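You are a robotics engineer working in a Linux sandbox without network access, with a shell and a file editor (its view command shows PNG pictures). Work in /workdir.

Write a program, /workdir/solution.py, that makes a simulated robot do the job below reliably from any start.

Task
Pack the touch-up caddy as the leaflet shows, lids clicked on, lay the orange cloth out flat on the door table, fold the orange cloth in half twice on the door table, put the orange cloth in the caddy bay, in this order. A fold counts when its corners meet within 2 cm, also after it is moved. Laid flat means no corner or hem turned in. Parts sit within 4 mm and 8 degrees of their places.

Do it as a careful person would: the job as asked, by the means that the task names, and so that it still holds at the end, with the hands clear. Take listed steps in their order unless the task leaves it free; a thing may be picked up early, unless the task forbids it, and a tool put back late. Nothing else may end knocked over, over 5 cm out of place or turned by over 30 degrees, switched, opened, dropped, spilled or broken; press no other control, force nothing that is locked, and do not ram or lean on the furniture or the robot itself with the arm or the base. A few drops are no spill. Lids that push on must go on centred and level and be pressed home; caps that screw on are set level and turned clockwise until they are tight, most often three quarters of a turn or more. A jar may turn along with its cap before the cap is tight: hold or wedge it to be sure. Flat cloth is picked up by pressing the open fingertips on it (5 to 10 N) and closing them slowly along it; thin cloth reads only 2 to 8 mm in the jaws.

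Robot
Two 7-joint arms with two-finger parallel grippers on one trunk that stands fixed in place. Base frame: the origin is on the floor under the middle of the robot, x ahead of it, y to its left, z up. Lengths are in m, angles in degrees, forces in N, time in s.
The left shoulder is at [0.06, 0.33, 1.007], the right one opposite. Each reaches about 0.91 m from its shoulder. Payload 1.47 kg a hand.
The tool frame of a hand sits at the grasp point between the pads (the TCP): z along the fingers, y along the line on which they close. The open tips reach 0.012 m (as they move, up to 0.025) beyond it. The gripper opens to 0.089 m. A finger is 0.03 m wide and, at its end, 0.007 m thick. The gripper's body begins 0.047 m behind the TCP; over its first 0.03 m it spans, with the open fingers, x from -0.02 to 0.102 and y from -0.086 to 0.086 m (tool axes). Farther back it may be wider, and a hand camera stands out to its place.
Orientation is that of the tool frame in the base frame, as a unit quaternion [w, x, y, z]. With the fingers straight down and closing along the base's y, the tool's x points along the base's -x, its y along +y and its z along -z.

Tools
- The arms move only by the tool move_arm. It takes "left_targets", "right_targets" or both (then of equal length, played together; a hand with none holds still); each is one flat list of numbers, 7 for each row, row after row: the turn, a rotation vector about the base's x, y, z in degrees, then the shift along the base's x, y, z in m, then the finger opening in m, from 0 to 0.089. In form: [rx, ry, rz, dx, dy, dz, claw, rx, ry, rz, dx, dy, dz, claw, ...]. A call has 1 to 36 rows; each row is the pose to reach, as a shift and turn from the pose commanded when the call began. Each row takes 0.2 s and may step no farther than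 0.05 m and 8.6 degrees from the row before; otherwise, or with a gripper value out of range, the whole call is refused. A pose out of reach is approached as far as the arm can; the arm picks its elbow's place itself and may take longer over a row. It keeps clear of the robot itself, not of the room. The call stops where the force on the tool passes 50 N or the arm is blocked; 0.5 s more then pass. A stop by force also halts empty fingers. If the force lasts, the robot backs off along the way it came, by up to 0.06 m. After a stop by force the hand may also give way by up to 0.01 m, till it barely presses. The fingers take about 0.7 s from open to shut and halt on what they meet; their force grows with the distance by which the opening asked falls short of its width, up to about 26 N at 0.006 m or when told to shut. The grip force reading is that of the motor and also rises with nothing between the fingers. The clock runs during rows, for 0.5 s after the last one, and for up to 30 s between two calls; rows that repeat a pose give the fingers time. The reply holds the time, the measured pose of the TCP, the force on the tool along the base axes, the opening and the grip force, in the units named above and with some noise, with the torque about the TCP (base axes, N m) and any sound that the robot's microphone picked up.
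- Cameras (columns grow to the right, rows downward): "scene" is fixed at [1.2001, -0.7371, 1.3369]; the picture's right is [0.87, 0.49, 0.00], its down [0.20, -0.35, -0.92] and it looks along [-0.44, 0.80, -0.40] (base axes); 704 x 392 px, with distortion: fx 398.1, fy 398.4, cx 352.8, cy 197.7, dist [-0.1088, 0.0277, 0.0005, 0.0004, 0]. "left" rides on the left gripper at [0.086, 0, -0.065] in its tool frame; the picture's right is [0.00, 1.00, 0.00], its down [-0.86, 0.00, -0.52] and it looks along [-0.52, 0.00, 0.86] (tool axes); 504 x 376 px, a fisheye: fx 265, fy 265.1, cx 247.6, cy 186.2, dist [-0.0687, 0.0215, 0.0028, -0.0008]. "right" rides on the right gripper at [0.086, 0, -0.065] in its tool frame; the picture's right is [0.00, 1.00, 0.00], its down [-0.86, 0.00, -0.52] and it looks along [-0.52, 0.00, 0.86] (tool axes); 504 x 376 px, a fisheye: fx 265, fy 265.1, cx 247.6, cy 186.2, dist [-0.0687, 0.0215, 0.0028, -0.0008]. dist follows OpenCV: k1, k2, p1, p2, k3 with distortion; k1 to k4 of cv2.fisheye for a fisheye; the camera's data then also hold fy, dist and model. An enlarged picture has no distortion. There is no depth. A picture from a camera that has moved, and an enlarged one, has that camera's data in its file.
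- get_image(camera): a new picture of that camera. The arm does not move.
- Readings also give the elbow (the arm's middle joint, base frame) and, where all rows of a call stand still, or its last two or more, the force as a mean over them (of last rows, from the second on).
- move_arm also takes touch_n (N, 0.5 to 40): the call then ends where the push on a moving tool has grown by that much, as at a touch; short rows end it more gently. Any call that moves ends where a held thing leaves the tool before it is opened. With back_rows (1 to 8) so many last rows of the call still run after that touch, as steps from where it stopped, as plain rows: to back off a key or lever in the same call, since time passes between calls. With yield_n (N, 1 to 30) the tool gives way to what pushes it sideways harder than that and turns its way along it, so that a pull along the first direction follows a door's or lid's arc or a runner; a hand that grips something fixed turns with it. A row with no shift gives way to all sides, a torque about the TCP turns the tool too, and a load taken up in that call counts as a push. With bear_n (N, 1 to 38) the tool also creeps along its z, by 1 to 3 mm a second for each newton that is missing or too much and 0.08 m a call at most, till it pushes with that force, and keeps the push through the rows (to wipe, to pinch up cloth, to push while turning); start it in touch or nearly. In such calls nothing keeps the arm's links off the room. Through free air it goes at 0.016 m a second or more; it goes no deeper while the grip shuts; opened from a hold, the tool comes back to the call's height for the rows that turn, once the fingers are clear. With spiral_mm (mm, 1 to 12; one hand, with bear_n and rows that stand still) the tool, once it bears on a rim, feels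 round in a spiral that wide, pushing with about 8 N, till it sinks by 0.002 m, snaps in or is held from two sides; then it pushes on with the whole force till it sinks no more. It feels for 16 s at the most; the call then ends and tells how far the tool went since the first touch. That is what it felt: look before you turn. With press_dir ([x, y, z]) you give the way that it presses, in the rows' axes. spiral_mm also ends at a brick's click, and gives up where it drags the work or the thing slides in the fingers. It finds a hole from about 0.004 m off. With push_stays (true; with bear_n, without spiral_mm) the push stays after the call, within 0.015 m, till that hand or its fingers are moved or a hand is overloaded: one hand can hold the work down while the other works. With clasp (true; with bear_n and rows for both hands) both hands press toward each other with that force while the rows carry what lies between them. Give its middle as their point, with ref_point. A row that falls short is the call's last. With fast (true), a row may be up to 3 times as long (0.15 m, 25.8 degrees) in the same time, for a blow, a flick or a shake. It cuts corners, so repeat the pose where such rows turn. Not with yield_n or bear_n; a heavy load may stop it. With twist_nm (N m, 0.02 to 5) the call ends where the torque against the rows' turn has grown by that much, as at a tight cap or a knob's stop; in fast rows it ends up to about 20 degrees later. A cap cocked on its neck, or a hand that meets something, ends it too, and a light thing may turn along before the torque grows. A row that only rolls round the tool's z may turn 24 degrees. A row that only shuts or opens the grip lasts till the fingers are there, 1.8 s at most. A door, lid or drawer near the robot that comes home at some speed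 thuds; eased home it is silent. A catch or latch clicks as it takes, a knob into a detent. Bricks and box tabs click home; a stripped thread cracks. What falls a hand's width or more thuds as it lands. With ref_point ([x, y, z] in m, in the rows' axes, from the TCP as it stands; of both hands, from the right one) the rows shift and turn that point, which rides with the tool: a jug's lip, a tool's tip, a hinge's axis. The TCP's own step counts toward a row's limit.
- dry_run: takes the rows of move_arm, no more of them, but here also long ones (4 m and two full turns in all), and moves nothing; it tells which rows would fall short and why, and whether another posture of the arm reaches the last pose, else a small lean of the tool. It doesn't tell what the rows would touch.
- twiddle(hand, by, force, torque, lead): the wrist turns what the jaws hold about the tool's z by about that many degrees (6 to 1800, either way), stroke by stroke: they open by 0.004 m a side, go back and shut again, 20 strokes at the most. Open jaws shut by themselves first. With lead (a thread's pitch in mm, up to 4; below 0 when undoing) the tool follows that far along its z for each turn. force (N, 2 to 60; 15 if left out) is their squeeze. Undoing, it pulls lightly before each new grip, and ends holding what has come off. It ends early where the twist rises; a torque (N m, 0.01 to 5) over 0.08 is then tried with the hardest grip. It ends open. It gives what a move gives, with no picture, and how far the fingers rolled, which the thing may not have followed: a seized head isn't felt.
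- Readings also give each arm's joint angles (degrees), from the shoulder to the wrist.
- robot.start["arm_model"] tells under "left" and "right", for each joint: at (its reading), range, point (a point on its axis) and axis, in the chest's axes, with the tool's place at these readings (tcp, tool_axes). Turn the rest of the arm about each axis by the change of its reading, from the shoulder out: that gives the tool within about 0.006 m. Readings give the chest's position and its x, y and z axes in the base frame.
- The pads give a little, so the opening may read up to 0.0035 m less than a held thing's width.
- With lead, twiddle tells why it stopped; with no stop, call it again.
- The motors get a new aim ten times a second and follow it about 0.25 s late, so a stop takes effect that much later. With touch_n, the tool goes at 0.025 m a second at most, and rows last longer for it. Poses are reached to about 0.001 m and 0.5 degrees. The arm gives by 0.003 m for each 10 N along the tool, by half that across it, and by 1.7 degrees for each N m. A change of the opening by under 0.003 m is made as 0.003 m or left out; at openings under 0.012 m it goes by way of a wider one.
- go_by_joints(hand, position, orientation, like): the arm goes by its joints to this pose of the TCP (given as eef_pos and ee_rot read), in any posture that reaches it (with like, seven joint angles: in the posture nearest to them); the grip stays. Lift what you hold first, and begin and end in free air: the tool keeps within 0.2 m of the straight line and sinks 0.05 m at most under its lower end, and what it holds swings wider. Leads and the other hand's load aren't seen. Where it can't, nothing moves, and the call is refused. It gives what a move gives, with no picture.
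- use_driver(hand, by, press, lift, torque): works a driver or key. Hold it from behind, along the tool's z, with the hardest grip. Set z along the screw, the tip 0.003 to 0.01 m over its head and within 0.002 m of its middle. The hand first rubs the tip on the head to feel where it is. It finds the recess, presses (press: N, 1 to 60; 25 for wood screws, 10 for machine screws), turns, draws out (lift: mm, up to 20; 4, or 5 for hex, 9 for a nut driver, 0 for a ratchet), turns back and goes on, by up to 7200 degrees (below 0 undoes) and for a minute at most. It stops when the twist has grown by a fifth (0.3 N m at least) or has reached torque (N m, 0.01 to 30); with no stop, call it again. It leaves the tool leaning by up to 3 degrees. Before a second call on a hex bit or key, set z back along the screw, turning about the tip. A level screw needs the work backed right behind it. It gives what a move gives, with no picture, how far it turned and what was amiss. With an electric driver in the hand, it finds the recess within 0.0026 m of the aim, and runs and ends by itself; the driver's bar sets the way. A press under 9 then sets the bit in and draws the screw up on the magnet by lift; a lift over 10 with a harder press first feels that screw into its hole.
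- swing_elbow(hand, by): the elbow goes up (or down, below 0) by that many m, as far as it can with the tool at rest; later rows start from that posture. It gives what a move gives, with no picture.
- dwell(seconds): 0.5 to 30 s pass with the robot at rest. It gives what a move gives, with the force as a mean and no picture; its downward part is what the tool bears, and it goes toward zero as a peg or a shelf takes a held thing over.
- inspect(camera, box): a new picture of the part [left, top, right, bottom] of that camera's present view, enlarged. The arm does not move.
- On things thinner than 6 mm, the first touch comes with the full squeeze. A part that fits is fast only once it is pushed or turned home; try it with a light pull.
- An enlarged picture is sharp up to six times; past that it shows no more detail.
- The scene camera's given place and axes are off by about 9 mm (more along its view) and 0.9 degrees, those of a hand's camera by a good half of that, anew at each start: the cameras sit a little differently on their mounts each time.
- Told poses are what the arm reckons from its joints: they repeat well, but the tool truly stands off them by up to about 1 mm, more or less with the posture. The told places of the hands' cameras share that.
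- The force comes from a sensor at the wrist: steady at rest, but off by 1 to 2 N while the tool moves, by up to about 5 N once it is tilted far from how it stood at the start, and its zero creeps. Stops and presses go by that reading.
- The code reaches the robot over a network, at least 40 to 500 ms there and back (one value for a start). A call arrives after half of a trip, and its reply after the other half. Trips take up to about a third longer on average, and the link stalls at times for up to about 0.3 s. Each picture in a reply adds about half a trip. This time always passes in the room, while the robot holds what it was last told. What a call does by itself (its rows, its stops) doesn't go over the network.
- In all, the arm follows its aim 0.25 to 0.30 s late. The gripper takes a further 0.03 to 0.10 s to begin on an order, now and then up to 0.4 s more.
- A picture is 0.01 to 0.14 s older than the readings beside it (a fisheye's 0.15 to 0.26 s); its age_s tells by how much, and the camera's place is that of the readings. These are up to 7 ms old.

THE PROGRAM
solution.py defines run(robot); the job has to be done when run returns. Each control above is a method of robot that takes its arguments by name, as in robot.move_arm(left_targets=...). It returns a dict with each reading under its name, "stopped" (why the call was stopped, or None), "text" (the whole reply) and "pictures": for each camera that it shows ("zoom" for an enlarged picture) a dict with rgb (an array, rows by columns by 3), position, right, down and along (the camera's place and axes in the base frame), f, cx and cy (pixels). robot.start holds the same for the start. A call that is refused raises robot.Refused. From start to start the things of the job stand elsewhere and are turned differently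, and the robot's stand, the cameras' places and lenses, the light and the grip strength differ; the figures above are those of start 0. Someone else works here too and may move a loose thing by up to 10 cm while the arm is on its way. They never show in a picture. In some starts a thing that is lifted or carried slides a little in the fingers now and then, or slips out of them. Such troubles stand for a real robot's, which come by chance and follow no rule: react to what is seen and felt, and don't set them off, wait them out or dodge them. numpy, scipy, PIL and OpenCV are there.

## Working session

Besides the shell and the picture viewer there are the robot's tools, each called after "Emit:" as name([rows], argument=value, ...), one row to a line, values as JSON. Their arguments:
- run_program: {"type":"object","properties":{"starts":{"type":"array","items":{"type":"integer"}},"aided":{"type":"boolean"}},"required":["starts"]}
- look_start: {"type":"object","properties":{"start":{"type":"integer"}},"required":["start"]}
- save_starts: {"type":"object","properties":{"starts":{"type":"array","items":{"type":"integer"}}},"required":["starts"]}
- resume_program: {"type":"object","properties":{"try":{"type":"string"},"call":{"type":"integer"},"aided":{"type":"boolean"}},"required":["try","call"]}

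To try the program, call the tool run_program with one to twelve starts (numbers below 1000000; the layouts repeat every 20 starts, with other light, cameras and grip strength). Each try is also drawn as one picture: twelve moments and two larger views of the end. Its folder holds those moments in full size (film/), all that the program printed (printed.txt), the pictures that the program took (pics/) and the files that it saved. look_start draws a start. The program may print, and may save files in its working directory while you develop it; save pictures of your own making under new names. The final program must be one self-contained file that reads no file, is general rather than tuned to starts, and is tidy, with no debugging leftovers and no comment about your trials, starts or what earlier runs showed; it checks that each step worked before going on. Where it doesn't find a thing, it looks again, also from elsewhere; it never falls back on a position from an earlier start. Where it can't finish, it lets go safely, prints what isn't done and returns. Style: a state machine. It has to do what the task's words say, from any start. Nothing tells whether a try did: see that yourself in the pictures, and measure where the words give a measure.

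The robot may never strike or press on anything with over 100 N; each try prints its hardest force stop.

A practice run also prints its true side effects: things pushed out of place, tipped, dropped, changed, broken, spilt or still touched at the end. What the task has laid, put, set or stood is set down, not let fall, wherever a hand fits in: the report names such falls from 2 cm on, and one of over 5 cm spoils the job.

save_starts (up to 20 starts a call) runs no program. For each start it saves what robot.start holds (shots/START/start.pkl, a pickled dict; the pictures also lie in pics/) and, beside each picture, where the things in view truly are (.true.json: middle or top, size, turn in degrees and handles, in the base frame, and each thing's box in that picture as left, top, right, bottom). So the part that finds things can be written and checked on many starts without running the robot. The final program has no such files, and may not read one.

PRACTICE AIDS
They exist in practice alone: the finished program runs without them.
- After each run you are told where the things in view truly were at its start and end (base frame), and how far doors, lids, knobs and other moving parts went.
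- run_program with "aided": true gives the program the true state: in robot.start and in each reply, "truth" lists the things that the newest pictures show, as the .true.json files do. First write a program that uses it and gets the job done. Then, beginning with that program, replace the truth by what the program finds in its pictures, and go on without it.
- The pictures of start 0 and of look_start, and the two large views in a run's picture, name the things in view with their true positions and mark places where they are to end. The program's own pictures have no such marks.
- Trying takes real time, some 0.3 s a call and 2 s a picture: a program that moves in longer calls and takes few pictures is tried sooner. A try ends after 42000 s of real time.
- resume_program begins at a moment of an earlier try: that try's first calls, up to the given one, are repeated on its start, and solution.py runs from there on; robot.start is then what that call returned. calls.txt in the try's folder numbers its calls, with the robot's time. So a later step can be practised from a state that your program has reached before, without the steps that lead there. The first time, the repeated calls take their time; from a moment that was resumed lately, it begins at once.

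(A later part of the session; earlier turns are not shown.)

```bash
cd /workdir && cat src/d_stand.py src/e_cloth.py src/h_job.py src/z_dbg.py
```

```text
# ---------------------------------------------------------------- the leaflet's stand

# In the stand's own frame x runs away from the robot; the board leans toward the robot, over the base plate.
STAND_HALF = np.array([0.0965, 0.21])
BOARD = np.array([(0.0965, -0.21, TABLE + 0.003), (0.0965, 0.21, TABLE + 0.003), (-0.048, 0.21, TABLE + 0.265), (-0.048, -0.21, TABLE + 0.265)])
PLATE = np.array([(0.0, 0.21, TABLE), (-0.0965, 0.21, TABLE), (-0.0965, -0.21, TABLE), (0.0, -0.21, TABLE)])
GUSSET = np.array([-0.058, -0.126])


def spot_stand(view, wood, corners, centre, half):
    """Pose of the stand, by the white edges that run through these of its corners, or None."""
    tint = tints(cv2.GaussianBlur(view.picture['rgb'].astype(np.float32), (0, 0), 0.7)) - wood
    white = np.clip(-(tint[..., 0] + tint[..., 1]) / 0.3, 0, 1) * (tint[..., 2] > -0.7) * (tint[..., 0] > -0.4)
    white = np.pad(white, 1)
    edges = list(zip(corners, corners[1:]))
    spots = np.vstack([a + np.linspace(0.08, 0.92, 10)[:, None] * (b - a) for a, b in edges])
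    inward = np.repeat([unit(corners.mean(0) - (a + b) / 2) for a, b in edges], 10, 0)
    pose, yaws, score = np.array([*centre, 0.0]), np.arange(-24, 25, 4.0), 0.0
    for cell, reach in ((0.01, 0.012), (0.002, 0.004)):
        places = pose[:2] + np.array(list(product(*(np.arange(-h, h, cell) for h in half))))
        scores = []
        for yaw in yaws:
            inside, outside = [np.clip(view.pixels(at(places[:, None] + turned(rim[:, :2], yaw), rim[:, 2])) + 1.5, 0, np.array(white.shape[::-1]) - 1).astype(int)
                               for rim in (spots + reach * inward, spots - reach * inward)]
            scores.append((white[inside[..., 1], inside[..., 0]] - white[outside[..., 1], outside[..., 0]]).mean(1))
        turn, place = np.unravel_index(np.argmax(scores), np.shape(scores))
        pose, score = np.array([*places[place], yaws[turn]]), max(score, np.max(scores))
        half, yaws = (0.02, 0.02), pose[2] + np.arange(-4, 4.1, 0.5)
    spot_stand.score = score  #dbg
    return pose if score > 0.45 else None


def stand_cloud(pose):
    """Points of the stand's board, base plate and gussets."""
    rise, side = np.mgrid[0:1:28j, -1:1:31j].reshape(2, -1, 1)
    board = BOARD[0] + rise * (BOARD[3] - BOARD[0]) + (side + 1) * (0, STAND_HALF[1], 0)
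    plate = at(np.hstack([2 * rise - 1, side]) * STAND_HALF, TABLE + 0.004)
    gussets = np.hstack([-0.085 + 0.065 * rise, np.sign(side + 0.01) * GUSSET[1], TABLE + 0.21 * rise])
    points = np.vstack([board, plate, gussets])
    return at(placed(pose, points), points[:, 2])


def gusset_hold(pose, back=0.0):
    """Pose of the right hand at the gusset on its side, or that far back from it."""
    R = tool(pose[2], 60)
    return at(placed(pose, GUSSET), TABLE + 0.06) - back * R[:, 2], R


# ---------------------------------------------------------------- the cloth as it is seen

SIDE = 0.31


@dataclass
class Tip:
    index: int          # on the rim
    xy: np.ndarray
    inward: np.ndarray
    angle: float
    doubt: float        # that it is a corner of the cloth, in degrees


def cloth_mask(plan, wood):
    """The largest orange patch. Beyond the table's edge it has to differ from the reddish floor as well."""
    tint, x = tints(cv2.GaussianBlur(plan.rgb, (0, 0), 0.8)) - wood, plan.grid[..., 0]
    orange = plan.seen & (tint[..., 0] > 0.18) & (tint[..., 2] > -1.2) & ((x > TABLE_NEAR + 0.008) | (tint[..., 1] > 0.24)) & (x < TABLE_FAR - 0.03)
    orange = cv2.morphologyEx(orange.astype(np.uint8), cv2.MORPH_CLOSE, np.ones((3, 3), np.uint8))
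    contours = sorted(cv2.findContours(orange, cv2.RETR_EXTERNAL, cv2.CHAIN_APPROX_NONE)[0], key=cv2.contourArea)
    return cv2.drawContours(np.zeros_like(orange), contours[-1:], -1, 1, -1)


def fit_line(points):
    """Direction and a point of the line through the points."""
    return cv2.fitLine(points * 1e3, cv2.DIST_HUBER, 0, 0.01, 0.01).reshape(2, 2) / [[1.0], [1e3]]


def table_edge(view, y):
    """The x of the table's near edge."""
    plan = Map(view, (TABLE_NEAR, y), (0.02, 0.18))
    change = length(gaussian_filter1d(tints(plan.rgb) * (3, 3, 1), 1.5, axis=0, order=1))
    return plan.grid[np.median(change[:, abs(plan.grid[0, :, 1] - y) > 0.09], 1).argmax(), 0, 0]


def far_end(points, expected, angle):
    """How far the middle of a strip's end lies from where it is expected, given points that cover the strip."""
    ahead, aside = own(np.r_[expected, angle], points).T
    middle = abs(aside) < 0.06
    if middle.sum() < 500:
        return np.zeros(2)
    end = np.percentile(ahead[middle], 97) + 0.002
    sides = np.percentile(aside[ahead > end - 0.03], (1, 99))
    return turned((end, sides.mean() if abs(np.ptp(sides) - SIDE / 2) < 0.015 else 0), angle)


class Outline:
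    """The cloth's silhouette: its rim, anticlockwise in steps of a millimetre, the tips that stand out of it and the four sides that fit it."""

    def __init__(self, plan, mask):
        self.plan = plan  #dbg
        self.share = mask.sum() * plan.cell ** 2 / SIDE ** 2
        self.middle = plan.grid[mask > 0].mean(0)
        contour = max(cv2.findContours(mask, cv2.RETR_EXTERNAL, cv2.CHAIN_APPROX_NONE)[0], key=len)
        rim = gaussian_filter1d(plan.xy(contour[:, 0]), 1.0, axis=0, mode='wrap')
        rim = rim if cross(rim, np.roll(rim, -1, 0)).sum() > 0 else rim[::-1]
        rim = np.vstack([rim, rim[:1]])
        run = np.r_[0, np.cumsum(length(np.diff(rim, axis=0)))]
        self.rim = np.stack([np.interp(np.arange(0, run[-1], 0.001), run, axis) for axis in rim.T], 1)
        self.tips = self.find_tips()
        self.corners = self.fit_corners()
        self.sides = length(self.corners - np.roll(self.corners, 1, 0))
        self.gaps = np.array([self.gap(corner) for corner in self.corners])

    def find_tips(self):
        def bend(span):
            back, ahead = (unit(np.roll(self.rim, k, 0) - self.rim) for k in (span, -span))
            return np.degrees(np.arctan2(cross(ahead, back), (ahead * back).sum(1))) % 360, unit(ahead + back)

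        (close, _), (wide, inward), (widest, _) = bend(8), bend(25), bend(45)
        angles, tips = (wide + close) / 2, []
        while angles.min() < 145 or not tips:
            i = angles.argmin()
            tips.append(Tip(i, self.rim[i], inward[i], angles[i], (abs(close[i] - 100) + abs(wide[i] - 92) + abs(widest[i] - 90)) / 3))
            angles[np.arange(i - 20, i + 21) % len(angles)] = 180
        return tips

    def fit_corners(self):
        box = cv2.boxPoints(cv2.minAreaRect(self.rim.astype(np.float32))).astype(float)
        box = box if cross(box[1] - box[0], box[2] - box[1]) > 0 else box[::-1]
        lines = []
        for a, b in zip(box, np.roll(box, -1, 0)):
            run, depth = (self.rim - a) @ (b - a) / length(b - a) ** 2, cross(unit(b - a), self.rim - a)
            side = self.rim[(abs(run - 0.5) < 0.36) & (depth < 0.3 * length(box - np.roll(box, 1, 0)).min())]
            lines.append(fit_line(side if len(side) > 30 else np.array([a, b])))
        crossings = [p + u * cross(q - p, v) / cross(u, v) if abs(cross(u, v)) > 0.7 else corner for corner, (u, p), (v, q) in zip(box, np.roll(lines, 1, 0), lines)]
        return np.array(crossings, float)

    def gap(self, corner):
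        """How far the rim falls short of a corner, or of the point where the two hems next to it would meet."""
        nearest = length(self.rim - corner).argmin()
        (u, p), (v, q) = (fit_line(self.rim.take(nearest + side * np.arange(18, 60), 0, mode='wrap')) for side in (-1, 1))
        blunt = -self.depth(p + u * cross(q - p, v) / cross(u, v)) if abs(cross(u, v)) > 0.85 else 0.015
        return max(-self.depth(corner), blunt, 0)

    def depth(self, xy):
        """How far a spot lies inside the rim."""
        return cv2.pointPolygonTest((self.rim * 1e3).astype(np.float32), tuple(xy * 1e3), True) / 1e3

    def nearest(self, spots):
        return self.rim[length(np.asarray(spots)[:, None] - self.rim).argmin(1)]

    def midline(self, toward):
        """The middle of the side that faces a direction, and that of the opposite side."""
        middles = self.nearest((self.corners + np.roll(self.corners, -1, 0)) / 2)
        first = (middles @ along(toward)).argmax()
        return middles[first], middles[first - 2]

    def outward(self, i):
        """The direction in which the side from corner i - 1 to corner i faces."""
        return turned(unit(self.corners[i] - self.corners[i - 1]), -90)

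    def ends(self):
        """The two points of the rim that lie farthest apart."""
        rim = self.rim[::3]
        apart = length(rim[:, None] - rim)
        return rim[list(np.unravel_index(apart.argmax(), apart.shape))]

    def hems(self):
        """(doubt, a, b) for all stretches of the rim that could be a whole hem from corner a to corner b."""
        for a, b in permutations(self.tips, 2):
            stretch = np.roll(self.rim, -a.index, 0)[:(b.index - a.index) % len(self.rim) + 1]
            span, way = length(b.xy - a.xy), unit(b.xy - a.xy)
            if 0.22 < span < SIDE + 0.02 and len(stretch) < 360:
                sharper, blunter = sorted((a.angle, b.angle))
                bow = abs(cross(way, stretch - a.xy)).max()
                yield abs(span - 0.3) / 0.025 + bow / 0.015 + max(sharper - 100, 0) / 5 + max(blunter - 105, 0) / 20 + 0.8 * abs(way[0]), a.xy, b.xy


# ---------------------------------------------------------------- how to pinch the cloth

PINCH, SCOOP = 0.042, 0.06                 # openings from which the fingers pinch, and take an overhang
BITE = 0.026                               # how much of an overhang the fingers take
OFF_TABLE = TABLE_NEAR - 0.025             # x at which the cloth hangs in front of the table
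HOLDING = 0.0007                           # least opening with cloth between the shut fingers


@dataclass
class Pinch:
    arm: Arm
    xy: np.ndarray
    floor: float
    yaw: float
    tilt: float
    opening: float
    inward: np.ndarray   # the finger on this side keeps its place while the other one closes on it; zero: both move

    @property
    def held(self):
        """Where the fingers meet."""
        closing = along(self.yaw + 90)
        return self.xy + self.opening / 2 * closing * np.sign(closing @ self.inward)

    def pose(self, height, claw):
        xy = self.held + (self.xy - self.held) * claw / self.opening
        return (*tip_pose(xy, self.floor + height, self.yaw, self.tilt, claw), claw)


def plan_pinch(arm, xy, floor, yaws, opening, inward, cloud):
    """The pinch at the first of the yaws that the arm reaches fairly upright and clear of the points, or None."""
    choices = []
    for rank, yaw in enumerate(yaws):
        pinch = Pinch(arm, xy, floor, yaw, 0.0, opening, np.asarray(inward))
        pinch.tilt = max(arm.least_tilt(spot, floor, yaw) for spot in (xy, pinch.held))
        if pinch.tilt <= 32 and clearance(*pinch.pose(0, opening), near(cloud, xy, 0.2)) > 0.003:
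            choices.append((rank + max(pinch.tilt - 16, 0) / 4, pinch))
    return min(choices, key=lambda choice: choice[0])[1] if choices and xy[0] > TABLE_NEAR + 0.02 else None


def around(yaw, most):
    """Angles that stray ever farther from a yaw, to both sides."""
    return yaw + np.array(sorted(range(-most, most + 1, 15), key=abs))


class Job:
    """What the states share, and the first and last states."""

    LEFT_POSTURE, RIGHT_POSTURE = [-30, 0, 0, 80, 15, 60, -35], [10, -30, 0, 100, 0, 70, 10]

    def __init__(self, robot):
        self.rig = Rig(robot)
        self.eye = Eye(self.rig)
        self.rack = self.wood = None   # pose of the caddy's rack; tints of its bare wood
        self.packing, self.standing, self.folding = Packing(self), Standing(self), Folding(self)

    def get_ready(self):
        """Turns both hands so that their cameras are on the far side."""
        rig, (left, right) = self.rig, self.rig.arms
        rig.move({left: [(at(left.p, 1.25), None)] * 2, right: [([0.3, right.p[1], 1.22], None), ([0.3, -0.2, 1.25], None)]})
        rig.swing(right, [0.33, -0.25, 1.2], tool(0, 30), self.RIGHT_POSTURE)
        rig.swing(left, *self.eye.pose([0.55, 0.6, 1.33], 0, 28), self.LEFT_POSTURE)
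        return self.packing.find_caddy

    def give_up(self):
        """Lowers whatever the hands hold until it touches, lets go, and puts the stand back."""
        for arm in self.rig.arms:
            if arm.claw < arm.width and arm.width > HOLDING:
                self.rig.go(arm, (at(arm.p, TABLE + 0.03), None), step=0.02, touch_n=4)
                self.rig.go(arm, (None, None, min(arm.width + 0.02, WIDE)), still=2)
            self.rig.go(arm, (arm.p - 0.08 * arm.R[:, 2], None))
        return self.standing.bring_back if self.standing.goal is not None else self.withdraw

    def withdraw(self):
        left = self.rig.left
        self.rig.go(left, (at(left.p, max(left.p[2], 1.2)), None))

    def undone(self):
        standing, folding = self.standing, self.folding
        steps = [(f'packing the {seat.colour} {seat.kind.name}', seat.filled) for seat in self.packing.seats] or [('packing the caddy', False)]
        steps += [('laying the cloth flat', folding.flat), ('folding the cloth twice', folding.folds == 2), ('putting the cloth in the bay', folding.stowed),
                  ('putting the leaflet back', standing.home is None or length(standing.pose[:2] - standing.home[:2]) < 0.04)]
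        return [step for step, done in steps if not done]


def run(robot):
    job = Job(robot)
    state, after_trouble = job.get_ready, [job.give_up, job.withdraw]
    state = dbg_begin(job, state)  #dbg
    while state:
        try:
            dbg_state(job, state)  #dbg
            state = state()
        except (Trouble, robot.Refused) as trouble:
            print('Trouble:', trouble)
            state = after_trouble.pop(0) if after_trouble else None
    undone = job.undone()
    print('Not done: ' + '; '.join(undone) if undone else 'All done.')


import builtins, pickle
from itertools import combinations
np.set_printoptions(precision=3, suppress=True, linewidth=220)
DBG = dict(n=0, stop=None, state='')
def dbg(*a):
    with open('log.txt', 'a') as f: builtins.print(*a, file=f)
def tru(things):
    d = {}
    for t in things or []: d.setdefault(t['name'], t)
    return d
def true_near(things, xy):
    c = [t for t in things or [] if 'centre' in t and 'yaw' in t]
    t = min(c, key=lambda t: np.linalg.norm(np.array(t['centre'][:2]) - xy[:2]), default=None)
    return t and (t['centre'], t['yaw'], t.get('tilt'))
def heard(rig): return [l.replace('the force on the tool changed by as much as was asked; ', 'TOUCH').replace("the commanded pose now lies on the row's line, as far along as the tool got", '').replace('stopped in ', '') for l in rig.reply['text'].split('\n') if not l.startswith(('left_', 'right_', 'time', 'chest', 'left joints', 'right joints', 'hardest', 'stops so'))][:3]
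def dbg_move(rig, part, options):
    miss = {a.side: ((a.p - t[-1][0]) * 1e3).round() for a, t in part.items()}
    with open('joints.txt', 'a') as f: builtins.print(rig.reply['time_s'], DBG['state'], *[(a.side[0], a.p, np.round(a.joints).astype(int).tolist()) for a in part], heard(rig) or '', file=f)
    if 'touch_n' not in options and 'bear_n' not in options and (rig.reply['stopped'] or max(length(m) for m in miss.values()) > 5): dbg('  !move', rig.reply['time_s'], miss, str(heard(rig))[:400])
def dbg_save(im, tag):
    im = np.ascontiguousarray(im); cv2.putText(im, '%s %s' % (DBG.get('k', ''), tag), (5, im.shape[0] - 8), 0, 0.7, (255, 255, 255)); cv2.imwrite('see%02d.png' % DBG['n'], im); DBG['n'] += 1
def dbg_cloth(s):
    o = s.outline; c = tru(s.eye.truth).get('orange cloth'); C = np.array(c['own_corners']) if c else np.zeros((4, 3))
    dbg('SEE', DBG['n'], DBG['state'], s.last, 't', s.rig.reply['time_s'], 'share %.3f' % o.share, 'sides', (o.sides * 1e3).round(), 'gaps', (o.gaps * 1e3).round(), c and c['lies_open'], 'd', (np.array([length(a - b) for a, b in combinations(C, 2)]) * 1e3).round(), 'z', (C[:, 2] * 1e3 - 880).round())
    im = np.clip(o.plan.rgb, 0, 255).astype(np.uint8)[..., ::-1].copy()
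    for t in o.tips: cv2.putText(im, '%d' % t.angle, tuple(o.plan.cells(t.xy).astype(int).tolist()), 0, 0.4, (255, 255, 255))
    for k, q in enumerate(C): cv2.circle(im, tuple(o.plan.cells(q).astype(int).tolist()), 2, (255, 0, 0), -1); cv2.putText(im, 'abcd'[k], tuple((o.plan.cells(q + 0.012 * at(unit(o.middle - q[:2]), 0)) + (-4, 4)).astype(int).tolist()), 0, 0.45, (255, 60, 0))
    with open('outlines.pkl', 'ab') as f: pickle.dump(dict(n=DBG['n'], rgb=o.plan.rgb.astype(np.uint8), origin=o.plan.origin, wood=s.job.wood, C=C, last=s.last), f)
    big = np.full((430, 500, 3), 60, np.uint8); h, w = min(im.shape[0], 430), min(im.shape[1], 500); big[(430 - h) // 2:(430 - h) // 2 + h, (500 - w) // 2:(500 - w) // 2 + w] = im[:h, :w]
    dbg_save(big, '%s %s' % (DBG['state'][:11], s.last or ''))
def dbg_shot(s, tag, xy, half=0.19, z=0.98):
    cam = DBG['scene']; d = (at(xy, z) - cam['position']) @ np.stack([cam['right'], cam['down'], cam['along']], 1); u = np.array([cam['cx'], cam['cy']]) + cam['f'] * d[:2] / d[2]; h = cam['f'] * half / d[2]
    try: r = s.rig.robot.inspect(camera='scene', box=[int(v) for v in (*np.clip(u - (h, 0.86 * h), 0, (660, 350)), *np.clip(u + (h, 0.86 * h), 40, (704, 392)))])
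    except Exception as e: return dbg('no shot', e)
    c = tru(r.get('truth')).get('orange cloth'); dbg('SHOT', DBG['n'], tag, s.left.width, s.right.width, c and c['own_corners']); dbg_save(cv2.resize(r['pictures']['zoom']['rgb'][..., ::-1], (500, 430)), tag)
def dbg_stand(s, pose):
    t = tru(s.eye.truth).get('leaflet'); dbg('stand', pose, round(spot_stand.score, 2), t and (t['centre'], t['yaw']))
def dbg_state(job, state):
    DBG['state'] = state.__name__
    if state.__self__ is not job.packing: dbg('>', state.__name__, job.rig.reply['time_s'])
    dbg_hook(job, state)
def dbg_begin(job, state):
    robot = job.rig.robot; pics = robot.start.setdefault('pictures', {})
    for cam in ('left', 'scene'):
        if cam not in pics: pics.update(robot.get_image(camera=cam)['pictures'])
    DBG['scene'] = pics['scene']
    return dbg_first(job, state)
def dbg_hook(job, state): pass
def dbg_first(job, state): return state
def dbg_views(s, views, kind, colour, xy):
    with open('views.pkl', 'ab') as f: pickle.dump(dict(pics=[v.picture for v in views], kind=kind.name, colour=colour, xy=xy, things=s.eye.truth, mount=s.eye.mount, rack=s.job.rack, wood=s.job.wood, known=[(p.kind.name, p.colour, p.cloud()) for p in s.known()]), f)
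def dbg_carry(s, route): return route
def dbg_near(s, tag):
    ims = []
    for arm in s.rig.arms:
        r = s.rig.robot.inspect(camera=arm.side, box=[98, 80, 398, 304]); ims.append(cv2.resize(r['pictures']['zoom']['rgb'][..., ::-1], (288, 215)))
        if arm is s.left: c = tru(r.get('truth')).get('orange cloth')
    dbg('NEAR', DBG['n'], tag, c and c['own_corners']); dbg_save(np.pad(np.vstack(ims), ((0, 0), (106, 106), (0, 0))), tag)
```

```bash
cd /workdir && sed -n 1,260p src/g_fold.py
```

```text
class Standing:
    """The states that slide the leaflet's stand out of the way and back."""

    PARKED = 0.925

    def __init__(self, job):
        self.job, self.rig, self.eye = job, job.rig, job.eye
        self.pose = self.home = self.goal = self.then = None
        self.slides = 0

    def find(self):
        """Looks for the stand where it should be, then from other places."""
        expected = self.pose if self.pose is not None else np.array([0.5, self.job.rack[1] - 0.58])
        models = [(BOARD[[3, 0, 1, 2]], 0.62, 0.58), (PLATE, 0.52, 0.84)]
        for aside, (corners, camera_x, x) in product((0, 0.15, -0.15), models[::1 if expected[0] < 0.72 else -1]):
            y = expected[1] + aside
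            self.rig.go(self.rig.left, (*self.eye.pose([camera_x, y + 0.04, 1.38], 0, 25), WIDE), still=1)
            view = self.eye.look((0.65, y), (0.35, 0.42), TABLE + 0.1)
            pose = spot_stand(view, self.job.wood, corners, (x, y), (0.2, 0.2))
            dbg_stand(self, pose)  #dbg
            if pose is not None:
                self.pose = pose
                return
        raise Trouble('the leaflet was not found')

    def note_place(self):
        self.find()
        self.home = self.pose
        return self.job.folding.find_heap

    def park(self):
        self.goal, self.then, self.slides = np.array([self.PARKED, self.home[1] + 0.015, 0]), self.job.folding.look_at_cloth, 0
        return self.check

    def bring_back(self):
        self.goal, self.then, self.slides = self.home, self.job.withdraw, 0
        return self.check

    def check(self):
        self.find()
        if length(self.pose[:2] - self.goal[:2]) < 0.02 and abs(self.pose[2] - self.goal[2]) < 6:
            return self.then
        self.slides += 1
        if self.slides > 4:
            raise Trouble('the leaflet cannot be slid')
        return self.slide

    def slide(self):
        """The right hand takes the stand by its gusset from behind and slides it along the table."""
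        rig, arm = self.rig, self.rig.right
        blocked = rig.go(arm, (*gusset_hold(self.pose, 0.13), 0.06), gusset_hold(self.pose, 0.04), gusset_hold(self.pose), still=1)
        if not blocked:
            rig.go(arm, (None, None, 0), still=1)
            dbg('gusset', arm.width)  #dbg
            if 0.001 < arm.width < 0.007:
                way = self.goal - self.pose
                aside = np.array([0, max(self.pose[1], self.goal[1]), 0])
                between = [(self.pose + share * way) * (1, 0, 1) + aside for share in (0.08, 0.92)]
                if not rig.go(arm, *map(gusset_hold, [*between, self.goal]), step=0.035):
                    self.pose = self.goal
        rig.go(arm, (None, None, 0.05), (None, None), (arm.p - 0.11 * arm.R[:, 2], None))
        if arm.p[0] > 0.6:
            rest = self.job.folding.rest(arm)
            rig.go(arm, (rest[0] + (0.13, 0.1, -0.02), rest[1]))
            rig.swing(arm, *rest, self.job.RIGHT_POSTURE)
        return self.check

    def is_clear_of(self, outline):
        """Whether the stand can slide away without running into the cloth."""
        return outline.rim[:, 1].min() > placed(self.home, STAND_HALF * (1, 1))[1] + 0.01


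class Folding:
    """The states that lay the cloth out, fold it and put it into the bay."""

    MOST_LAYS = 26
    BLUNT = 0.0065     # a corner that falls short by more is stroked
    CREASE_Y = 0.075   # where both arms reach the ends of a crease that runs along x

    def __init__(self, job):
        self.job, self.rig, self.eye = job, job.rig, job.eye
        self.left, self.right = job.rig.arms
        self.outline = self.pinches = None
        self.last, self.let_go_at = None, np.zeros((0, 2))   # the last kind of lay, and where it ended
        self.lays = self.square_lays = self.failures = 0
        self.stroked = np.inf   # the worst corner before the last strokes since the last lay
        self.missed = []   # pinches that took nothing
        self.folds = 0
        self.flat = self.stowed = False
        self.chance = np.random.default_rng(0)

    @property
    def y(self):
        """The middle of the room that the stand has left."""
        return self.job.standing.home[1] + 0.035

    def rest(self, arm):
        return np.array([0.42, self.y + (0.3 if arm is self.left else -0.4), 1.17]), tool(0, 30)

    # ---- looking

    def see(self, ys, z=TABLE):
        """The cloth's outline, from the first of these places along the table that shows all of it."""
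        for y in ys:
            plans = {self.left: [(*self.eye.pose([0.52, y, 1.36], 0, 26), WIDE)]}
            if self.job.standing.pose[0] > 0.8:
                plans[self.right] = [(*self.rest(self.right), WIDE)]
            self.rig.move(plans, still=1)
            for arm in plans:
                self.rig.raise_elbow(arm)
            plan = Map(self.eye.look((0.65, y), 0.34), (0.65, y), 0.34, z, 0.003)
            mask = cloth_mask(plan, self.job.wood)
            if mask.sum() * plan.cell ** 2 > 0.005 and not mask[:, :4].any() and not mask[:, -4:].any():
                low, high = plan.grid[mask > 0].min(0), plan.grid[mask > 0].max(0)
                middle, half = (low + high) / 2, (high - low) / 2 + 0.025
                plan = Map(self.eye.look(middle, half), middle, half, z)
                self.outline = Outline(plan, cloth_mask(plan, self.job.wood))
                dbg_cloth(self)  #dbg
                return self.outline
        raise Trouble('the cloth was not found')

    def see_in_room(self):
        return self.see(self.y + np.array([0, 0.2, 0.45, -0.12]))

    # ---- pinching and letting go

    def plan(self, arm, xy, yaws, opening, inward=(0, 0)):
        """A pinch, or None; there is none on the rack, nor past the stand's end, where other things lie."""
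        floor, standing = ground(self.job.rack, xy), self.job.standing
        if floor >= RACK_TOP or xy[1] < standing.home[1] - STAND_HALF[1] + 0.015:
            return None
        return plan_pinch(arm, xy, floor, yaws, opening, inward, np.vstack([self.job.packing.obstacles(), stand_cloud(standing.pose)]))

    def approach(self, pinches, claw):
        def way(pinch):
            p, R, _ = pinch.pose(0.03, claw)
            return [(p - 0.07 * R[:, 2], R, claw), (p, R, claw)]

        stopped = self.rig.move({pinch.arm: way(pinch) for pinch in pinches})
        if stopped:
            self.raise_hands(pinch.arm for pinch in pinches)
        return not stopped

    def pinch(self, pinches):
        """Presses the open fingertips on the cloth, closes them along it and lifts a little. Lets go again unless every hand holds."""
        opening = pinches[0].opening
        if not self.approach(pinches, opening):
            return False
        closing = [(-0.0035, claw) for claw in np.linspace(opening, 0, int(opening / 0.0052) + 1)]
        steps = [(0.008, opening), (-0.0035, opening), *closing, (-0.0035, 0), (0.004, 0), (0.004, 0), (0.014, 0), (0.03, 0)]
        stopped = self.rig.move({pinch.arm: [pinch.pose(*step) for step in steps] for pinch in pinches})
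        dbg('pinch', stopped, [(np.round(p.xy, 3).tolist(), round(p.yaw), int(p.tilt), p.arm.width) for p in pinches])  #dbg
        if stopped or min(pinch.arm.width for pinch in pinches) < HOLDING:
            self.unpinch(pinches)
            return False
        return True

    def unpinch(self, pinches):
        """A pinch played backwards: the pressing fingertips draw the gathered cloth flat again."""
        claws = np.arange(0.006, pinches[0].opening + 0.009, 0.007)
        steps = [(0.006, 0), (-0.0012, 0), *[(-0.0012, claw) for claw in claws], (-0.0012, claws[-1]), (0.02, claws[-1])]
        self.rig.move({pinch.arm: [pinch.pose(*step) for step in steps] for pinch in pinches}, step=0.03)
        self.raise_hands(pinch.arm for pinch in pinches)

    def raise_hands(self, arms):
        self.rig.move({arm: [(at(arm.p, max(arm.p[2], TABLE + 0.13)), None)] for arm in arms})

    def release_at(self, arm, xy, yaw, inward, least_tilt=0):
        tilt = max(arm.least_tilt(xy - 0.03 * inward, TABLE, yaw), arm.least_tilt(xy, TABLE, yaw), least_tilt)
        return Pinch(arm, xy - PINCH / 2 * inward, TABLE, yaw, tilt if tilt < 32 else 0, PINCH, inward)

    # ---- laying the cloth out

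    def count_lay(self):
        self.lays += 1
        self.stroked = np.inf
        if self.lays > self.MOST_LAYS:
            raise Trouble('the cloth could not be laid out and folded neatly')

    def tip_pinches(self):
        """(doubt, tip, pinch) for the ways in which the left hand can take a tip. Those far from where the cloth was last held are likely to be corners."""
        outline = self.outline
        origin = self.let_go_at.mean(0) if len(self.let_go_at) else outline.middle
        for tip, turn in product(outline.tips, (0, 45, -45, 90)):
            for inset in (0.036, 0.05, 0.065, 0.085):
                pinch = self.plan(self.left, tip.xy + inset * tip.inward, wrap(around(heading(tip.inward) + 90 + turn, 15), 180), PINCH, tip.inward * (turn != 90))
                if pinch and outline.depth(pinch.xy) > 0.006:
                    failed = sum(length(pinch.xy - old.xy) < 0.02 and 1 + (abs(wrap(pinch.yaw - old.yaw, 180)) < 25) for old in self.missed)
                    yield tip.doubt + 800 * inset - 300 * length(tip.xy - origin) + abs(turn) / 8 + pinch.tilt / 2 + 12 * failed, tip, pinch
                    break

    def lay_from_one_hand(self, courses, turn_over=False):
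        """Lets the cloth hang from a tip and draws it out along the one of the courses (start, end) that suits the wrist."""
        rig, arm = self.rig, self.left
        choices = list(self.tip_pinches())
        if not choices:
            raise Trouble('no part of the cloth is within reach')
        _, tip, pinch = min(choices, key=lambda choice: choice[0] + 6 * self.failures * self.chance.normal())
        if not self.pinch([pinch]):
            self.missed.append(pinch)
            return
        trailing = pinch.yaw - heading(tip.inward) + 180 * turn_over
        yaw, start, end = min(((wrap(trailing + heading(start - end)), start, end) for start, end in courses), key=lambda course: abs(course[0]))
        yaw, way, first = np.clip(yaw, -120, 120), unit(end - start), arm.p[:2]
        dbg('one hand', tip.xy, round(tip.angle), round(tip.doubt), yaw)  #dbg
        hang = [(first, 0.15, pinch.yaw), ((first + start) / 2, 0.46, (pinch.yaw + yaw) / 2), (start, 0.46, yaw)]
        lay = [(start, 0.4), (end - 0.07 * way, 0.035), (end, 0.008)]
        stopped = rig.go(arm, *[carrying(*goal) for goal in hang], still=2)
        stopped = stopped or rig.go(arm, *[carrying(xy, height, yaw) for xy, height in lay], step=0.04)
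        if stopped:
            rig.go(arm, (at(arm.p, max(arm.p[2], TABLE + 0.2)), None, PINCH))
        else:
            self.unpinch([self.release_at(arm, end, yaw, -way)])
        self.last, self.let_go_at, self.missed = 'one hand', end[None], []

    def find_heap(self):
        """Takes the cloth out of the stand's way, into the lane between the stand and the caddy."""
        lane = (self.job.standing.home[1] + STAND_HALF[1] + self.job.rack[1] - BAY_HALF[1]) / 2 + 0.01
        outline = self.see(lane + np.array([-0.05, 0.2, -0.3]))
        if self.job.standing.is_clear_of(outline):
            return self.job.standing.park
        self.count_lay()
        self.lay_from_one_hand([(np.array([0.42, lane]), np.array([0.83, lane]))])
        return self.find_heap

    def lay_anew(self):
        """A cloth that was spread out before is turned over, which brings corners that are tucked under to the top."""
        ends = np.array([(0.59, self.y + 0.27), (0.59, self.y - 0.19)])
        self.lay_from_one_hand([ends, ends[::-1] + (0, -0.05)], self.last == 'square')
        return self.look_at_cloth

    def look_at_cloth(self):
        """Decides what the cloth needs next in order to lie flat."""
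        before = self.outline.share
        outline = self.see_in_room()
        self.folds = 0
        spread = outline.share > 0.97 and outline.sides.min() > SIDE - 0.012
        if outline.share > 0.9 and self.BLUNT < outline.gaps.max() < min(self.stroked - 0.004, 0.05):
            return self.stroke_corners
        self.flat = spread and outline.gaps.max() < min(0.0075 + 0.001 * self.square_lays, 0.011)
        if self.flat:
            return self.fold_first
        self.count_lay()
        self.failures = self.failures + 1 if abs(outline.share - before) < 0.04 and outline.share < 0.9 else 0
        if self.last == 'square' and self.square_lays % 4 == 0:
            return self.lay_anew
        for kind, a, b in self.holds():
            if (a - b) @ (0.5, 1) < 0:
                a, b = b, a
            yaws = around(heading(a - b) - 90, 45 if kind == 'square' else 75)
            self.pinches = [self.plan(self.left, a, yaws, PINCH, b - a), self.plan(self.right, b, yaws, PINCH, a - b)]
            if all(self.pinches) and length(a - b) > 0.17:
                self.last = kind
                return self.lay_from_both_hands
        return self.lay_anew

    def stroke_corners(self):
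        """At each corner that falls short, one hand holds the cloth down while a fingertip of the other one strokes outward."""
```

```bash
cd /workdir && sed -n 261,490p src/g_fold.py; for f in x6 x9 x11 x12; do echo "--- $f"; cat dev/$f.py; done
```

```text
        outline = self.outline
        self.stroked = outline.gaps.max()
        for corner, gap in zip(outline.corners[outline.gaps > self.BLUNT], outline.gaps[outline.gaps > self.BLUNT]):
            inward = unit(outline.corners.mean(0) - corner)
            arm, other = self.rig.arms[::1 if inward[1] < 0 else -1]
            yaw, first = wrap(heading(inward) + 90, 180), corner + max(2 * gap + 0.024, 0.075) * inward

            def stroke(xy, height, lean):
                return one_finger(xy, height + FINGERTIP * np.sin(np.radians(lean)), leaning(-lean * inward) @ tool(yaw), WIDE, inward)

            lean = next((lean for lean in range(8, 33, 4) if arm.reaches(*stroke(corner, 0, lean)[:2])), None)
            hold = self.plan(other, corner + 0.34 * inward, [yaw], 0.01)
            dbg('stroke', arm.side, corner, gap, yaw, lean, bool(hold))  #dbg
            if lean and hold and self.plan(arm, corner + 0.04 * inward, [yaw], WIDE):
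                steps = [(first, 0.008, 0.008), (first, 0.008, -0.004), (first, -0.0015, -0.004)]
                steps += [(xy, -0.0015, -0.004) for xy in np.linspace(first, corner, 8)] + [(corner, 0.01, -0.004), (corner, 0.03, 0.03)]
                if not self.rig.move({arm: [stroke(first, height, lean) for height in (0.1, 0.03)], other: [hold.pose(height, 0.01) for height in (0.1, 0.03)]}):
                    self.rig.move({arm: [stroke(xy, height, lean) for xy, height, _ in steps], other: [hold.pose(height, 0.01) for *_, height in steps]})
                self.raise_hands(self.rig.arms)
        return self.look_at_cloth

    def holds(self):
        """Pairs of spots for the two hands, the most promising first: the ends of a hem where one shows, else those of a diagonal."""
        outline = self.outline

        def at_hem(a, b):
            way = unit(b - a)
            return a + 0.03 * way + 0.012 * turned(way, 90), b - 0.03 * way + 0.012 * turned(way, 90)

        if outline.share > 0.7:
            corners = np.where(outline.gaps[:, None] < 0.02, outline.corners, outline.nearest(outline.corners))
            far = max(range(4), key=lambda i: outline.outward(i)[0])
            turn_it = outline.gaps[[far - 1, far]].max() > max(outline.gaps[[far - 3, far - 2]].max(), 0.0075)
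            flaws = outline.gaps + np.roll(outline.gaps, 1) + abs(outline.sides - SIDE)
            for i in (far + np.array([-1, 0, 2] if turn_it else [0, -1, 2])) % 4 if outline.share > 0.93 else flaws.argsort():
                if max(outline.gaps[i - 1], outline.gaps[i]) < 0.05:
                    yield 'square', *at_hem(corners[i - 1], corners[i])
        for doubt, a, b in sorted(outline.hems(), key=lambda hem: hem[0]):
            if doubt < (7 if self.last == 'diagonal' else 2.2) and self.last != 'hem':
                yield 'hem', *at_hem(a, b)
        a, b = outline.ends()
        if length(b - a) > 0.335 and self.last != 'diagonal':
            yield 'diagonal', a + 0.03 * unit(b - a), b - 0.03 * unit(b - a)

    def pair(self, middle, angle, apart, height, yaw=-90, lean=(0, 0)):
        """Poses of both hands on a line at that angle, the left one ahead. Their yaw counts from the line; near the parked stand they lean away from it."""
        spots = [middle + side * apart / 2 * along(angle) for side in (1, -1)]
        return {arm: carrying(xy, height, angle + yaw, (max(lean[0], 250 * (xy[0] - 0.66)), lean[1])) for arm, xy in zip(self.rig.arms, spots)}

    def carry(self, pairs, **options):
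        return self.rig.move({arm: [pair[arm] for pair in pairs] for arm in self.rig.arms}, **options)

    def lay_from_both_hands(self):
        """Hangs the cloth from both hands, pulls it taut and draws it out on the table, the same face up.

        Where it can, it draws it up over the table's edge, which combs out corners that are tucked under."""
        rig, (a, b) = self.rig, (pinch.held for pinch in self.pinches)
        if not self.pinch(self.pinches):
            self.last = None
            return self.look_at_cloth
        angle, apart, middle = heading(a - b), length(a - b) - 0.008, (a + b) / 2
        toward_robot = (self.outline.middle - middle) @ along(angle - 90) > -0.02
        top, height = np.array([0.69 if toward_robot else 0.45, self.y]), 0.27 if self.last == 'diagonal' else 0.335
        lean = (10 * toward_robot, 0)
        self.carry([self.pair((middle + top) / 2, (angle + 90) / 2, apart, 0.6 * height), self.pair(top, 90, apart, height, lean=2 * np.array(lean))], still=1)
        before, spread = self.left.p[1] - self.right.p[1], np.array([0, (0.39 - apart) / 2, 0])
        if min(self.left.width, self.right.width) > HOLDING:
            rig.move({self.left: [(self.left.p + spread, None)], self.right: [(self.right.p - spread, None)]}, step=0.02, touch_n=2)
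            apart += self.left.p[1] - self.right.p[1] - before - 0.003
        dbg('taut', self.last, toward_robot, round(apart, 3), self.left.width, self.right.width)  #dbg
        self.last = 'diagonal' if apart > 0.3 else self.last
        drop = 0.3 if apart < 0.27 else 0.24
        if toward_robot or min(self.left.width, self.right.width) < HOLDING:
            end = 0.7 - drop
            path = [(0.78, drop + 0.03)] * 3 + [(0.768, drop), (end + 0.08, 0.025), (end, 0.008)]
        else:
            end = 0.42 + drop
            path = [(OFF_TABLE, drop + 0.03)] * 3 + [(OFF_TABLE, drop - 0.1), (0.41, drop - 0.1), (end - 0.06, 0.025), (end, 0.008)]
        pairs = [self.pair(np.array([x, self.y]), 90, apart, height, lean=lean) for x, height in path]
        if self.carry(pairs, step=0.04):
            self.carry([self.pair(np.array([0.6, self.y]), 90, apart, 0.2), pairs[-1]])
        self.let_go_at = (end, self.y) + np.outer((1, -1), (0, apart / 2))
        self.unpinch([self.release_at(arm, xy, 0, np.array([0, side]), 0 if toward_robot else 8) for arm, xy, side in zip(rig.arms, self.let_go_at, (-1, 1))])
        self.square_lays += self.last == 'square'
        return self.look_at_cloth

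    # ---- folding

    def fold_first(self):
        """Lifts the cloth by its midline, so that the halves hang together, and draws it out with the crease along x and one end at the table's edge."""
        opening, way = 0.05, along(-90)
        a, b = self.outline.midline(90)
        line = heading(a - b)
        a, b = a - HALF_FINGER * along(line), b + HALF_FINGER * along(line)
        pinches = [self.plan(arm, xy, [line], opening) for arm, xy in zip(self.rig.arms, (a, b))]
        if not all(pinches) or not self.pinch(pinches):
            self.count_lay()
            return self.lay_anew if self.chance.random() < 0.3 else self.look_at_cloth
        apart, drop = length(a - b) - 0.001, (SIDE - opening) / 2
        end = np.array([TABLE_NEAR + 0.01 + HALF_FINGER, self.CREASE_Y]) - opening / 2 * way

        def pair(near, angle, height, lean):
            return self.pair(near + apart / 2 * along(angle), angle, apart, height, 0, lean * along(angle + 90))

        start, skew = end - (drop + 0.065) * way + (0.012, 0), 15
        self.carry([pair(b + share * (start - b), line + share * (skew - line), drop + 0.03, 15 * share) for share in (0, 1 / 3, 2 / 3, 1)], step=0.025, still=2)
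        dbg_shot(self, 'up', start + (0.14, 0))  #dbg
        lay = [(0.97, drop + 0.01, 15), (0.69, drop - 0.015, 20), (0.2, 0.028, 30), (0, 0.011, 35)]
        self.carry([pair(end + share * (start - end), skew * share ** 1.5, height, lean) for share, height, lean in lay], step=0.025)
        dbg('folded', self.left.width, self.right.width)  #dbg
        self.leave_cloth(self.rig.arms, way)
        self.last, self.let_go_at = None, np.zeros((0, 2))
        return self.check_first_fold

    def leave_cloth(self, arms, way):
        """Opens the fingers a little and draws them off the edge that they hold, which they tip over."""
        leaving = [(0.004, 0, 0.012), (0.01, 0, 0.018), (0.024, 0.006, 0.018), (0.045, 0.025, 0.018), (0.04, 0.06, 0.018)]
        self.rig.move({arm: [(arm.p + at(ahead * way, rise), None, claw) for ahead, rise, claw in leaving] for arm in arms})

    def check_first_fold(self):
        outline = self.see(self.CREASE_Y + np.array([0.04, 0.25, -0.12]))
        short, long = np.sort(outline.sides).reshape(2, 2)
        if abs(short - SIDE / 2).max() < 0.012 and abs(long - SIDE).max() < 0.016 and outline.gaps.max() < 0.011:
            self.folds = 1
            return self.fold_second
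        return self.look_at_cloth

    def take_overhang(self, ends):
        """Takes the cloth's near end by its faces, at one spot for each arm. Gives where the hands then are, or None.

        One finger presses on the cloth and slides it over the table's edge, the other one closes on it from below."""
        y = np.mean([end[1] for end in ends.values()])
        edge = table_edge(self.eye.look((TABLE_NEAR, y), (0.03, 0.19)), y) + 0.003
        near, far = self.outline.midline(180)
        angle = heading(far - near)
        dbg('edge', edge, list(ends.values()), angle)  #dbg

        def move(steps):
            def pose(arm, slid, height, lean, claw):
                R = leaning((lean, 0)) @ tool((90 if arm is self.left else -90) + (1 - slid) * angle)
                first = ends[arm] + BITE * along(angle)
                return one_finger(first + slid * (edge - first[0]) * along(0), height, R, claw, along(0))

            return self.rig.move({arm: [pose(arm, *step) for step in steps] for arm in ends})

        if move([(0, 0.12, 0, SCOOP), (0, 0.035, 0, SCOOP)]):
            return None
        slide = [(0, 0.015), (0, 0.004), (0, -0.001)] + [(slid, -0.001) for slid in np.linspace(0, 1, 2 + int(abs(near[0] + BITE - edge) / 0.008))]
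        scoop = [(0.001, lean, SCOOP) for lean in range(0, 36, 7)] + [(0.001, 35, claw) for claw in np.linspace(SCOOP, 0.022, 6)]
        scoop += [(0.006, 35, 0.014), (0.009, 35, 0.006)] + [(0.01, 35, 0)] * 3
        stopped = move([(*step, 0, SCOOP) for step in slide]); dbg_near(self, 'slid')  #dbg
        slide = []  #dbg
        stopped = move([(*step, 0, SCOOP) for step in slide] + [(1, *step) for step in scoop])
        dbg('scoop', stopped, [(arm.width, arm.force) for arm in ends])  #dbg
        dbg_near(self, 'scooped')  #dbg
        if stopped or min(arm.width for arm in ends) < 2 * HOLDING:
            move([(1, 0.012, 35, SCOOP), (1, 0.012, 0, SCOOP), (1, 0.1, 0, SCOOP)])
            return None
        return np.array([(edge, end[1] + BITE * along(angle)[1]) for end in ends.values()])

    def fold_second(self):
        """Takes one end of the cloth by its corners, draws the cloth nearer, and lays that end on the other one."""
        near, far = self.outline.midline(180)
        angle, upper = heading(far - near), SIDE / 2 - BITE
        way, lanes = along(angle), np.outer((1, -1), (SIDE / 4 - HALF_FINGER - 0.002) * along(angle + 90))
        spots = self.take_overhang(dict(zip(self.rig.arms, self.outline.nearest(near + lanes))))
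        if spots is None:
            self.count_lay()
            return self.check_first_fold

        def carry(origins, steps, **options):
            self.carry([{arm: carrying(xy + ahead * way, height, yaw + angle, lean * way) for arm, xy, yaw in zip(self.rig.arms, origins, (90, -90))}
                        for ahead, height, lean in steps], **options)

        crease = spots.mean(0) + 0.015 * way
        carry(spots, [(-0.02, 0.035, 30)], step=0.02)
        carry(crease + lanes, [(-0.55 * upper, 0.92 * upper, 15)], step=0.02, still=2)
        dbg_shot(self, 'drawn', crease, 0.15, 0.93)  #dbg
        carry(crease + lanes, [(-0.25 * upper, 0.98 * upper, 10), (0.15 * upper, 0.92 * upper, 0), (0.45 * upper, 0.72 * upper, 0)], step=0.02, still=2)
        expected = crease + SIDE / 2 * way
        plan = Map(self.eye.look(expected, (0.06, 0.11)), expected, (0.06, 0.11))
        shift = far_end(plan.grid[cloth_mask(plan, self.job.wood) > 0], expected, angle)
        dbg('far end', expected, shift, self.eye.truth and tru(self.eye.truth).get('orange cloth', {}).get('own_corners'))  #dbg
        dbg_save(np.pad(cv2.resize(plan.rgb[..., ::-1].astype(np.uint8), None, fx=2, fy=2), ((95, 95), (30, 30), (0, 0))), 'far')  #dbg
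        carry(expected + shift - BITE * way + lanes, [(-0.008, 0.06, -20), (0.003, 0.035, -33), (0, 0.013, -35)], step=0.015, still=1)
        dbg('folded', self.left.width, self.right.width)  #dbg
        dbg_shot(self, 'over', expected, 0.13, 0.9)  #dbg
        self.leave_cloth(self.rig.arms, way)
        return self.check_second_fold

    def check_second_fold(self):
        outline = self.see(self.CREASE_Y + np.array([0.04, 0.25, -0.12]))
        if abs(outline.sides - SIDE / 2).max() < 0.016 and outline.gaps.max() < 0.016:
            self.folds = 2
            return self.take_folded
        return self.look_at_cloth

    # ---- into the bay

    def take_folded(self):
        if self.take_overhang({self.left: self.outline.midline(180)[0]}) is None:
            self.count_lay()
            return self.check_second_fold
        return self.stow

    def stow(self):
        """Hangs the folded cloth from the hand and draws it over the bay's side wall, so that its loose corners trail."""
        rig, arm, rack, drop = self.rig, self.left, self.job.rack, SIDE / 2 - BITE
        way, floor = along(rack[2] + 90), BAY_FLOOR - TABLE
        end = placed(rack, BAY_MIDDLE) + (drop - SIDE / 4 + 0.002) * way
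        start, lifted = end - (drop + 0.11) * way, arm.p[:2] + (drop + 0.02, 0)
        rig.go(arm, carrying(arm.p[:2] + (0.6 * drop, 0), 0.8 * drop, 90, (20, 0)), carrying(lifted, drop + 0.03, 90), step=0.025)
        dbg_shot(self, 'lifted', arm.p)  #dbg
        rig.go(arm, *[carrying(lifted + share * (start - lifted), drop + 0.03, 90 + share * (rack[2] - 90)) for share in (1 / 3, 2 / 3, 1)], step=0.025, still=2)
        dbg_shot(self, 'over', start)  #dbg
        lay = [(drop + 0.1, drop + 0.02, 0), (drop + 0.02, drop - 0.005, 10), (0.04, floor + 0.035, 25), (0, floor + 0.013, 30)]
        rig.go(arm, *[carrying(end - back * way, height, rack[2], -lean * way) for back, height, lean in lay], step=0.02)
        dbg('stowed', arm.width)  #dbg
        dbg_shot(self, 'laid', end, 0.14, 0.9)  #dbg
        rig.go(arm, *[(arm.p + at(ahead * way, rise), None, claw) for ahead, rise, claw in ((0.002, 0, 0.012), (0.008, 0.001, 0.016), (0.02, 0.012, 0.016), (0.035, 0.035, 0.016), (0.04, 0.12, 0.016))])
        return self.check_bay

    def check_bay(self):
        rack = self.job.rack
        outline = self.see(rack[1] + np.array([0, -0.3, -0.55]), BAY_FLOOR + 0.004)
        inside = (abs(own(rack, outline.rim) - BAY_MIDDLE) < BAY_HALF + 0.006).all()
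        self.stowed = inside and abs(outline.share - 0.25) < 0.05
        return self.job.standing.bring_back if self.stowed else self.look_at_cloth
--- x6
import traceback
def run(robot):
    job = Job(robot); state = dbg_begin(job, job.get_ready); errors = 0; Folding.MOST_LAYS = 10; folds = 0
    while state:
        try:
            dbg_state(job, state)
            if state.__name__ == 'look_at_cloth' and folds: state = job.standing.bring_back
            folds += state.__name__ == 'fold_second'
            state = state()
        except Exception as e:
            dbg('ERROR', traceback.format_exc()[-600:]); errors += 1
            if errors > 2: break
            owner = state.__self__
            state = job.standing.note_place if owner is job.packing and job.wood is not None else job.give_up
    dbg('UNDONE', job.undone(), job.rig.reply['time_s'])
--- x9
import traceback
class Dropped(Exception): pass
RNG = None; DROPPED = set()
def dbg_carry(s, route):
    if DBG['state'] != 'seat_part' or not DBG['drops'] or id(s.seat) in DROPPED or RNG.random() > 0.65: return route
    DROPPED.add(id(s.seat)); n = len(route); k = int(n * RNG.uniform(0.15, 1) ** 0.6); wide = s.way.span + 0.005
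    dbg('   DROP at row', k, 'of', n, 'route', (np.array([p for p, R in route[::2]]) * 1e3).round().astype(int).tolist())
    s.rig.go(s.arm, *route[:k], *[(*g, wide) for g in (route + route[-1:] * 2)[k:k + 2]], step=0.025); raise Dropped
def collect(job):
    s, rig, eye = job.packing, job.rig, job.eye; part = s.way.part; rig.go(s.arm, (s.arm.p + 0.05 * UP, None)); pics = []; things = {}
    for side in (0, 0.13, -0.13):
        middle = placed(job.rack, (-0.09, 0))
        rig.go(s.arm, (at(s.arm.p, max(s.arm.p[2], 1.02)), None), (*eye.pose(at(middle + (0.03 if side else -0.06, side), 1.27), 0, 25), WIDE), still=1)
        pics.append(eye.look(middle, 0.19).picture)
        if not side: things = eye.truth
    name = {'lid': 'jar lid', 'marker': 'stain marker', 'jar': part.colour + ' touch-up jar', 'stick': part.colour + ' wax stick'}[part.kind.name]
    known = [p.pose for p in s.seated() + s.loose if p is not part and p.kind is part.kind and p.colour == part.colour]
    t = max([t for t in things if t['name'] == name], key=lambda t: min([length(k[:2] - t['centre'][:2]) for k in known] + [1]))
    dbg('   LANDED', name, t['centre'], t['yaw'], t['tilt'], t['foot_top_z'])
    c = np.array(t['centre']); regular = t['tilt'] < 3 and abs(t['foot_top_z'][0] - ground(job.rack, c)) < 0.002
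    for off in [] if regular else [(-0.04, 0), (0.03, 0.07), (0.03, -0.07)]:
        rig.go(s.arm, (*eye.pose(at(c[:2] + off, 1.13), 10, 28), WIDE), still=1); pics.append(eye.look(c, 0.06, c[2]).picture)
    with open('drops.pkl', 'ab') as f: pickle.dump(dict(pics=pics, things=things, t=t, mount=eye.mount, rack=job.rack, wood=job.wood, seats=[(x.kind.name, x.colour, x.spot, x.filled) for x in s.seats]), f)
    return regular
def run(robot):
    global RNG
    job = Job(robot); state = dbg_begin(job, job.get_ready); errors = 0; Folding.MOST_LAYS = 9; folds = 0
    RNG = np.random.default_rng(int(robot.start['pictures']['left']['rgb'].astype(int).sum())); DBG['drops'] = RNG.random() < 0.72; dbg('drops', DBG['drops'])
    while state:
        try:
            dbg_state(job, state)
            if state.__name__ == 'look_at_cloth' and folds: state = job.standing.bring_back
            folds += state.__name__ == 'fold_second'
            if state.__name__ == 'put_back' and job.rig.left.width < job.packing.way.span - 0.005: dbg('   REAL SLIP'); raise Dropped
            state = state()
        except Dropped:
            s = job.packing; state = s.survey_parts
            try: regular = collect(job)
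            except Exception: dbg('ERROR', traceback.format_exc()[-600:]); regular = False
            if not regular:
                s.seats = [x for x in s.seats if x is not s.seat and not (s.seat.kind is JAR and x.kind is LID and x.spot[1] == s.seat.spot[1])]
        except Exception as e:
            dbg('ERROR', traceback.format_exc()[-600:]); errors += 1
            if errors > 2: break
            owner = state.__self__
            state = job.standing.note_place if owner is job.packing and job.wood is not None else job.give_up
    dbg('UNDONE', job.undone(), job.rig.reply['time_s'])
--- x11
import traceback, time
def run(robot):
    t0 = time.time(); job = Job(robot); state = dbg_begin(job, job.get_ready); F = job.folding; errors = 0; real = None
    while state:
        try:
            dbg_state(job, state); name = state.__name__
            if name == 'check_rack': state = job.standing.note_place; continue
            if name == 'bring_back':
                dbg('STOWED', time.time() - t0); state = F.look_at_cloth; F.lays = F.square_lays = 0
                if time.time() - t0 > 55 * 60: break
                continue
            if name in ('lay_anew', 'lay_from_both_hands') and time.time() - t0 > 80 * 60: break
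            if name == 'stow': real, job.rack = job.rack, np.array([0.68, 0.27, 0.0])
            if name == 'look_at_cloth' and real is not None: job.rack = real
            state = state()
        except Exception as e:
            dbg('ERROR', traceback.format_exc()[-900:]); errors += 1
            if errors > 2: break
            state = F.look_at_cloth
    dbg('END', job.rig.reply['time_s'], time.time() - t0)
--- x12
import traceback, time
FIRST = 'look_at_cloth'
def run(robot):
    t0 = time.time(); job = Job(robot); dbg_begin(job, None); F = job.folding; S = job.standing
    job.rack = np.array([0.655, 0.68, 0.157]); job.eye.mount = np.array([-0.006, -0.006, -0.003, -0.012, 0.001, 0.004]); job.wood = np.array(WOOD)
    S.home = np.array([0.474, 0.072, 0.5]); S.pose = np.array([0.92, 0.087, 1.0])
    F.see_in_room() if FIRST == 'look_at_cloth' else None
    state = getattr(F, FIRST); seen = 0
    while state:
        try:
            dbg_state(job, state); name = state.__name__
            if name in ('bring_back', 'lay_anew', 'lay_from_both_hands', STOP): break
            if name == 'look_at_cloth' and seen: break
            seen = 1
            if name == 'stow': job.rack = np.array([0.68, 0.27, 0.0])
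            state = state()
        except Exception as e:
            dbg('ERROR', traceback.format_exc()[-900:]); break
    dbg('END', job.rig.reply['time_s'], time.time() - t0)
STOP = 'take_folded'
WOOD = [0.21501398086547852, 0.2982640266418457, 4.8044610023498535]
```

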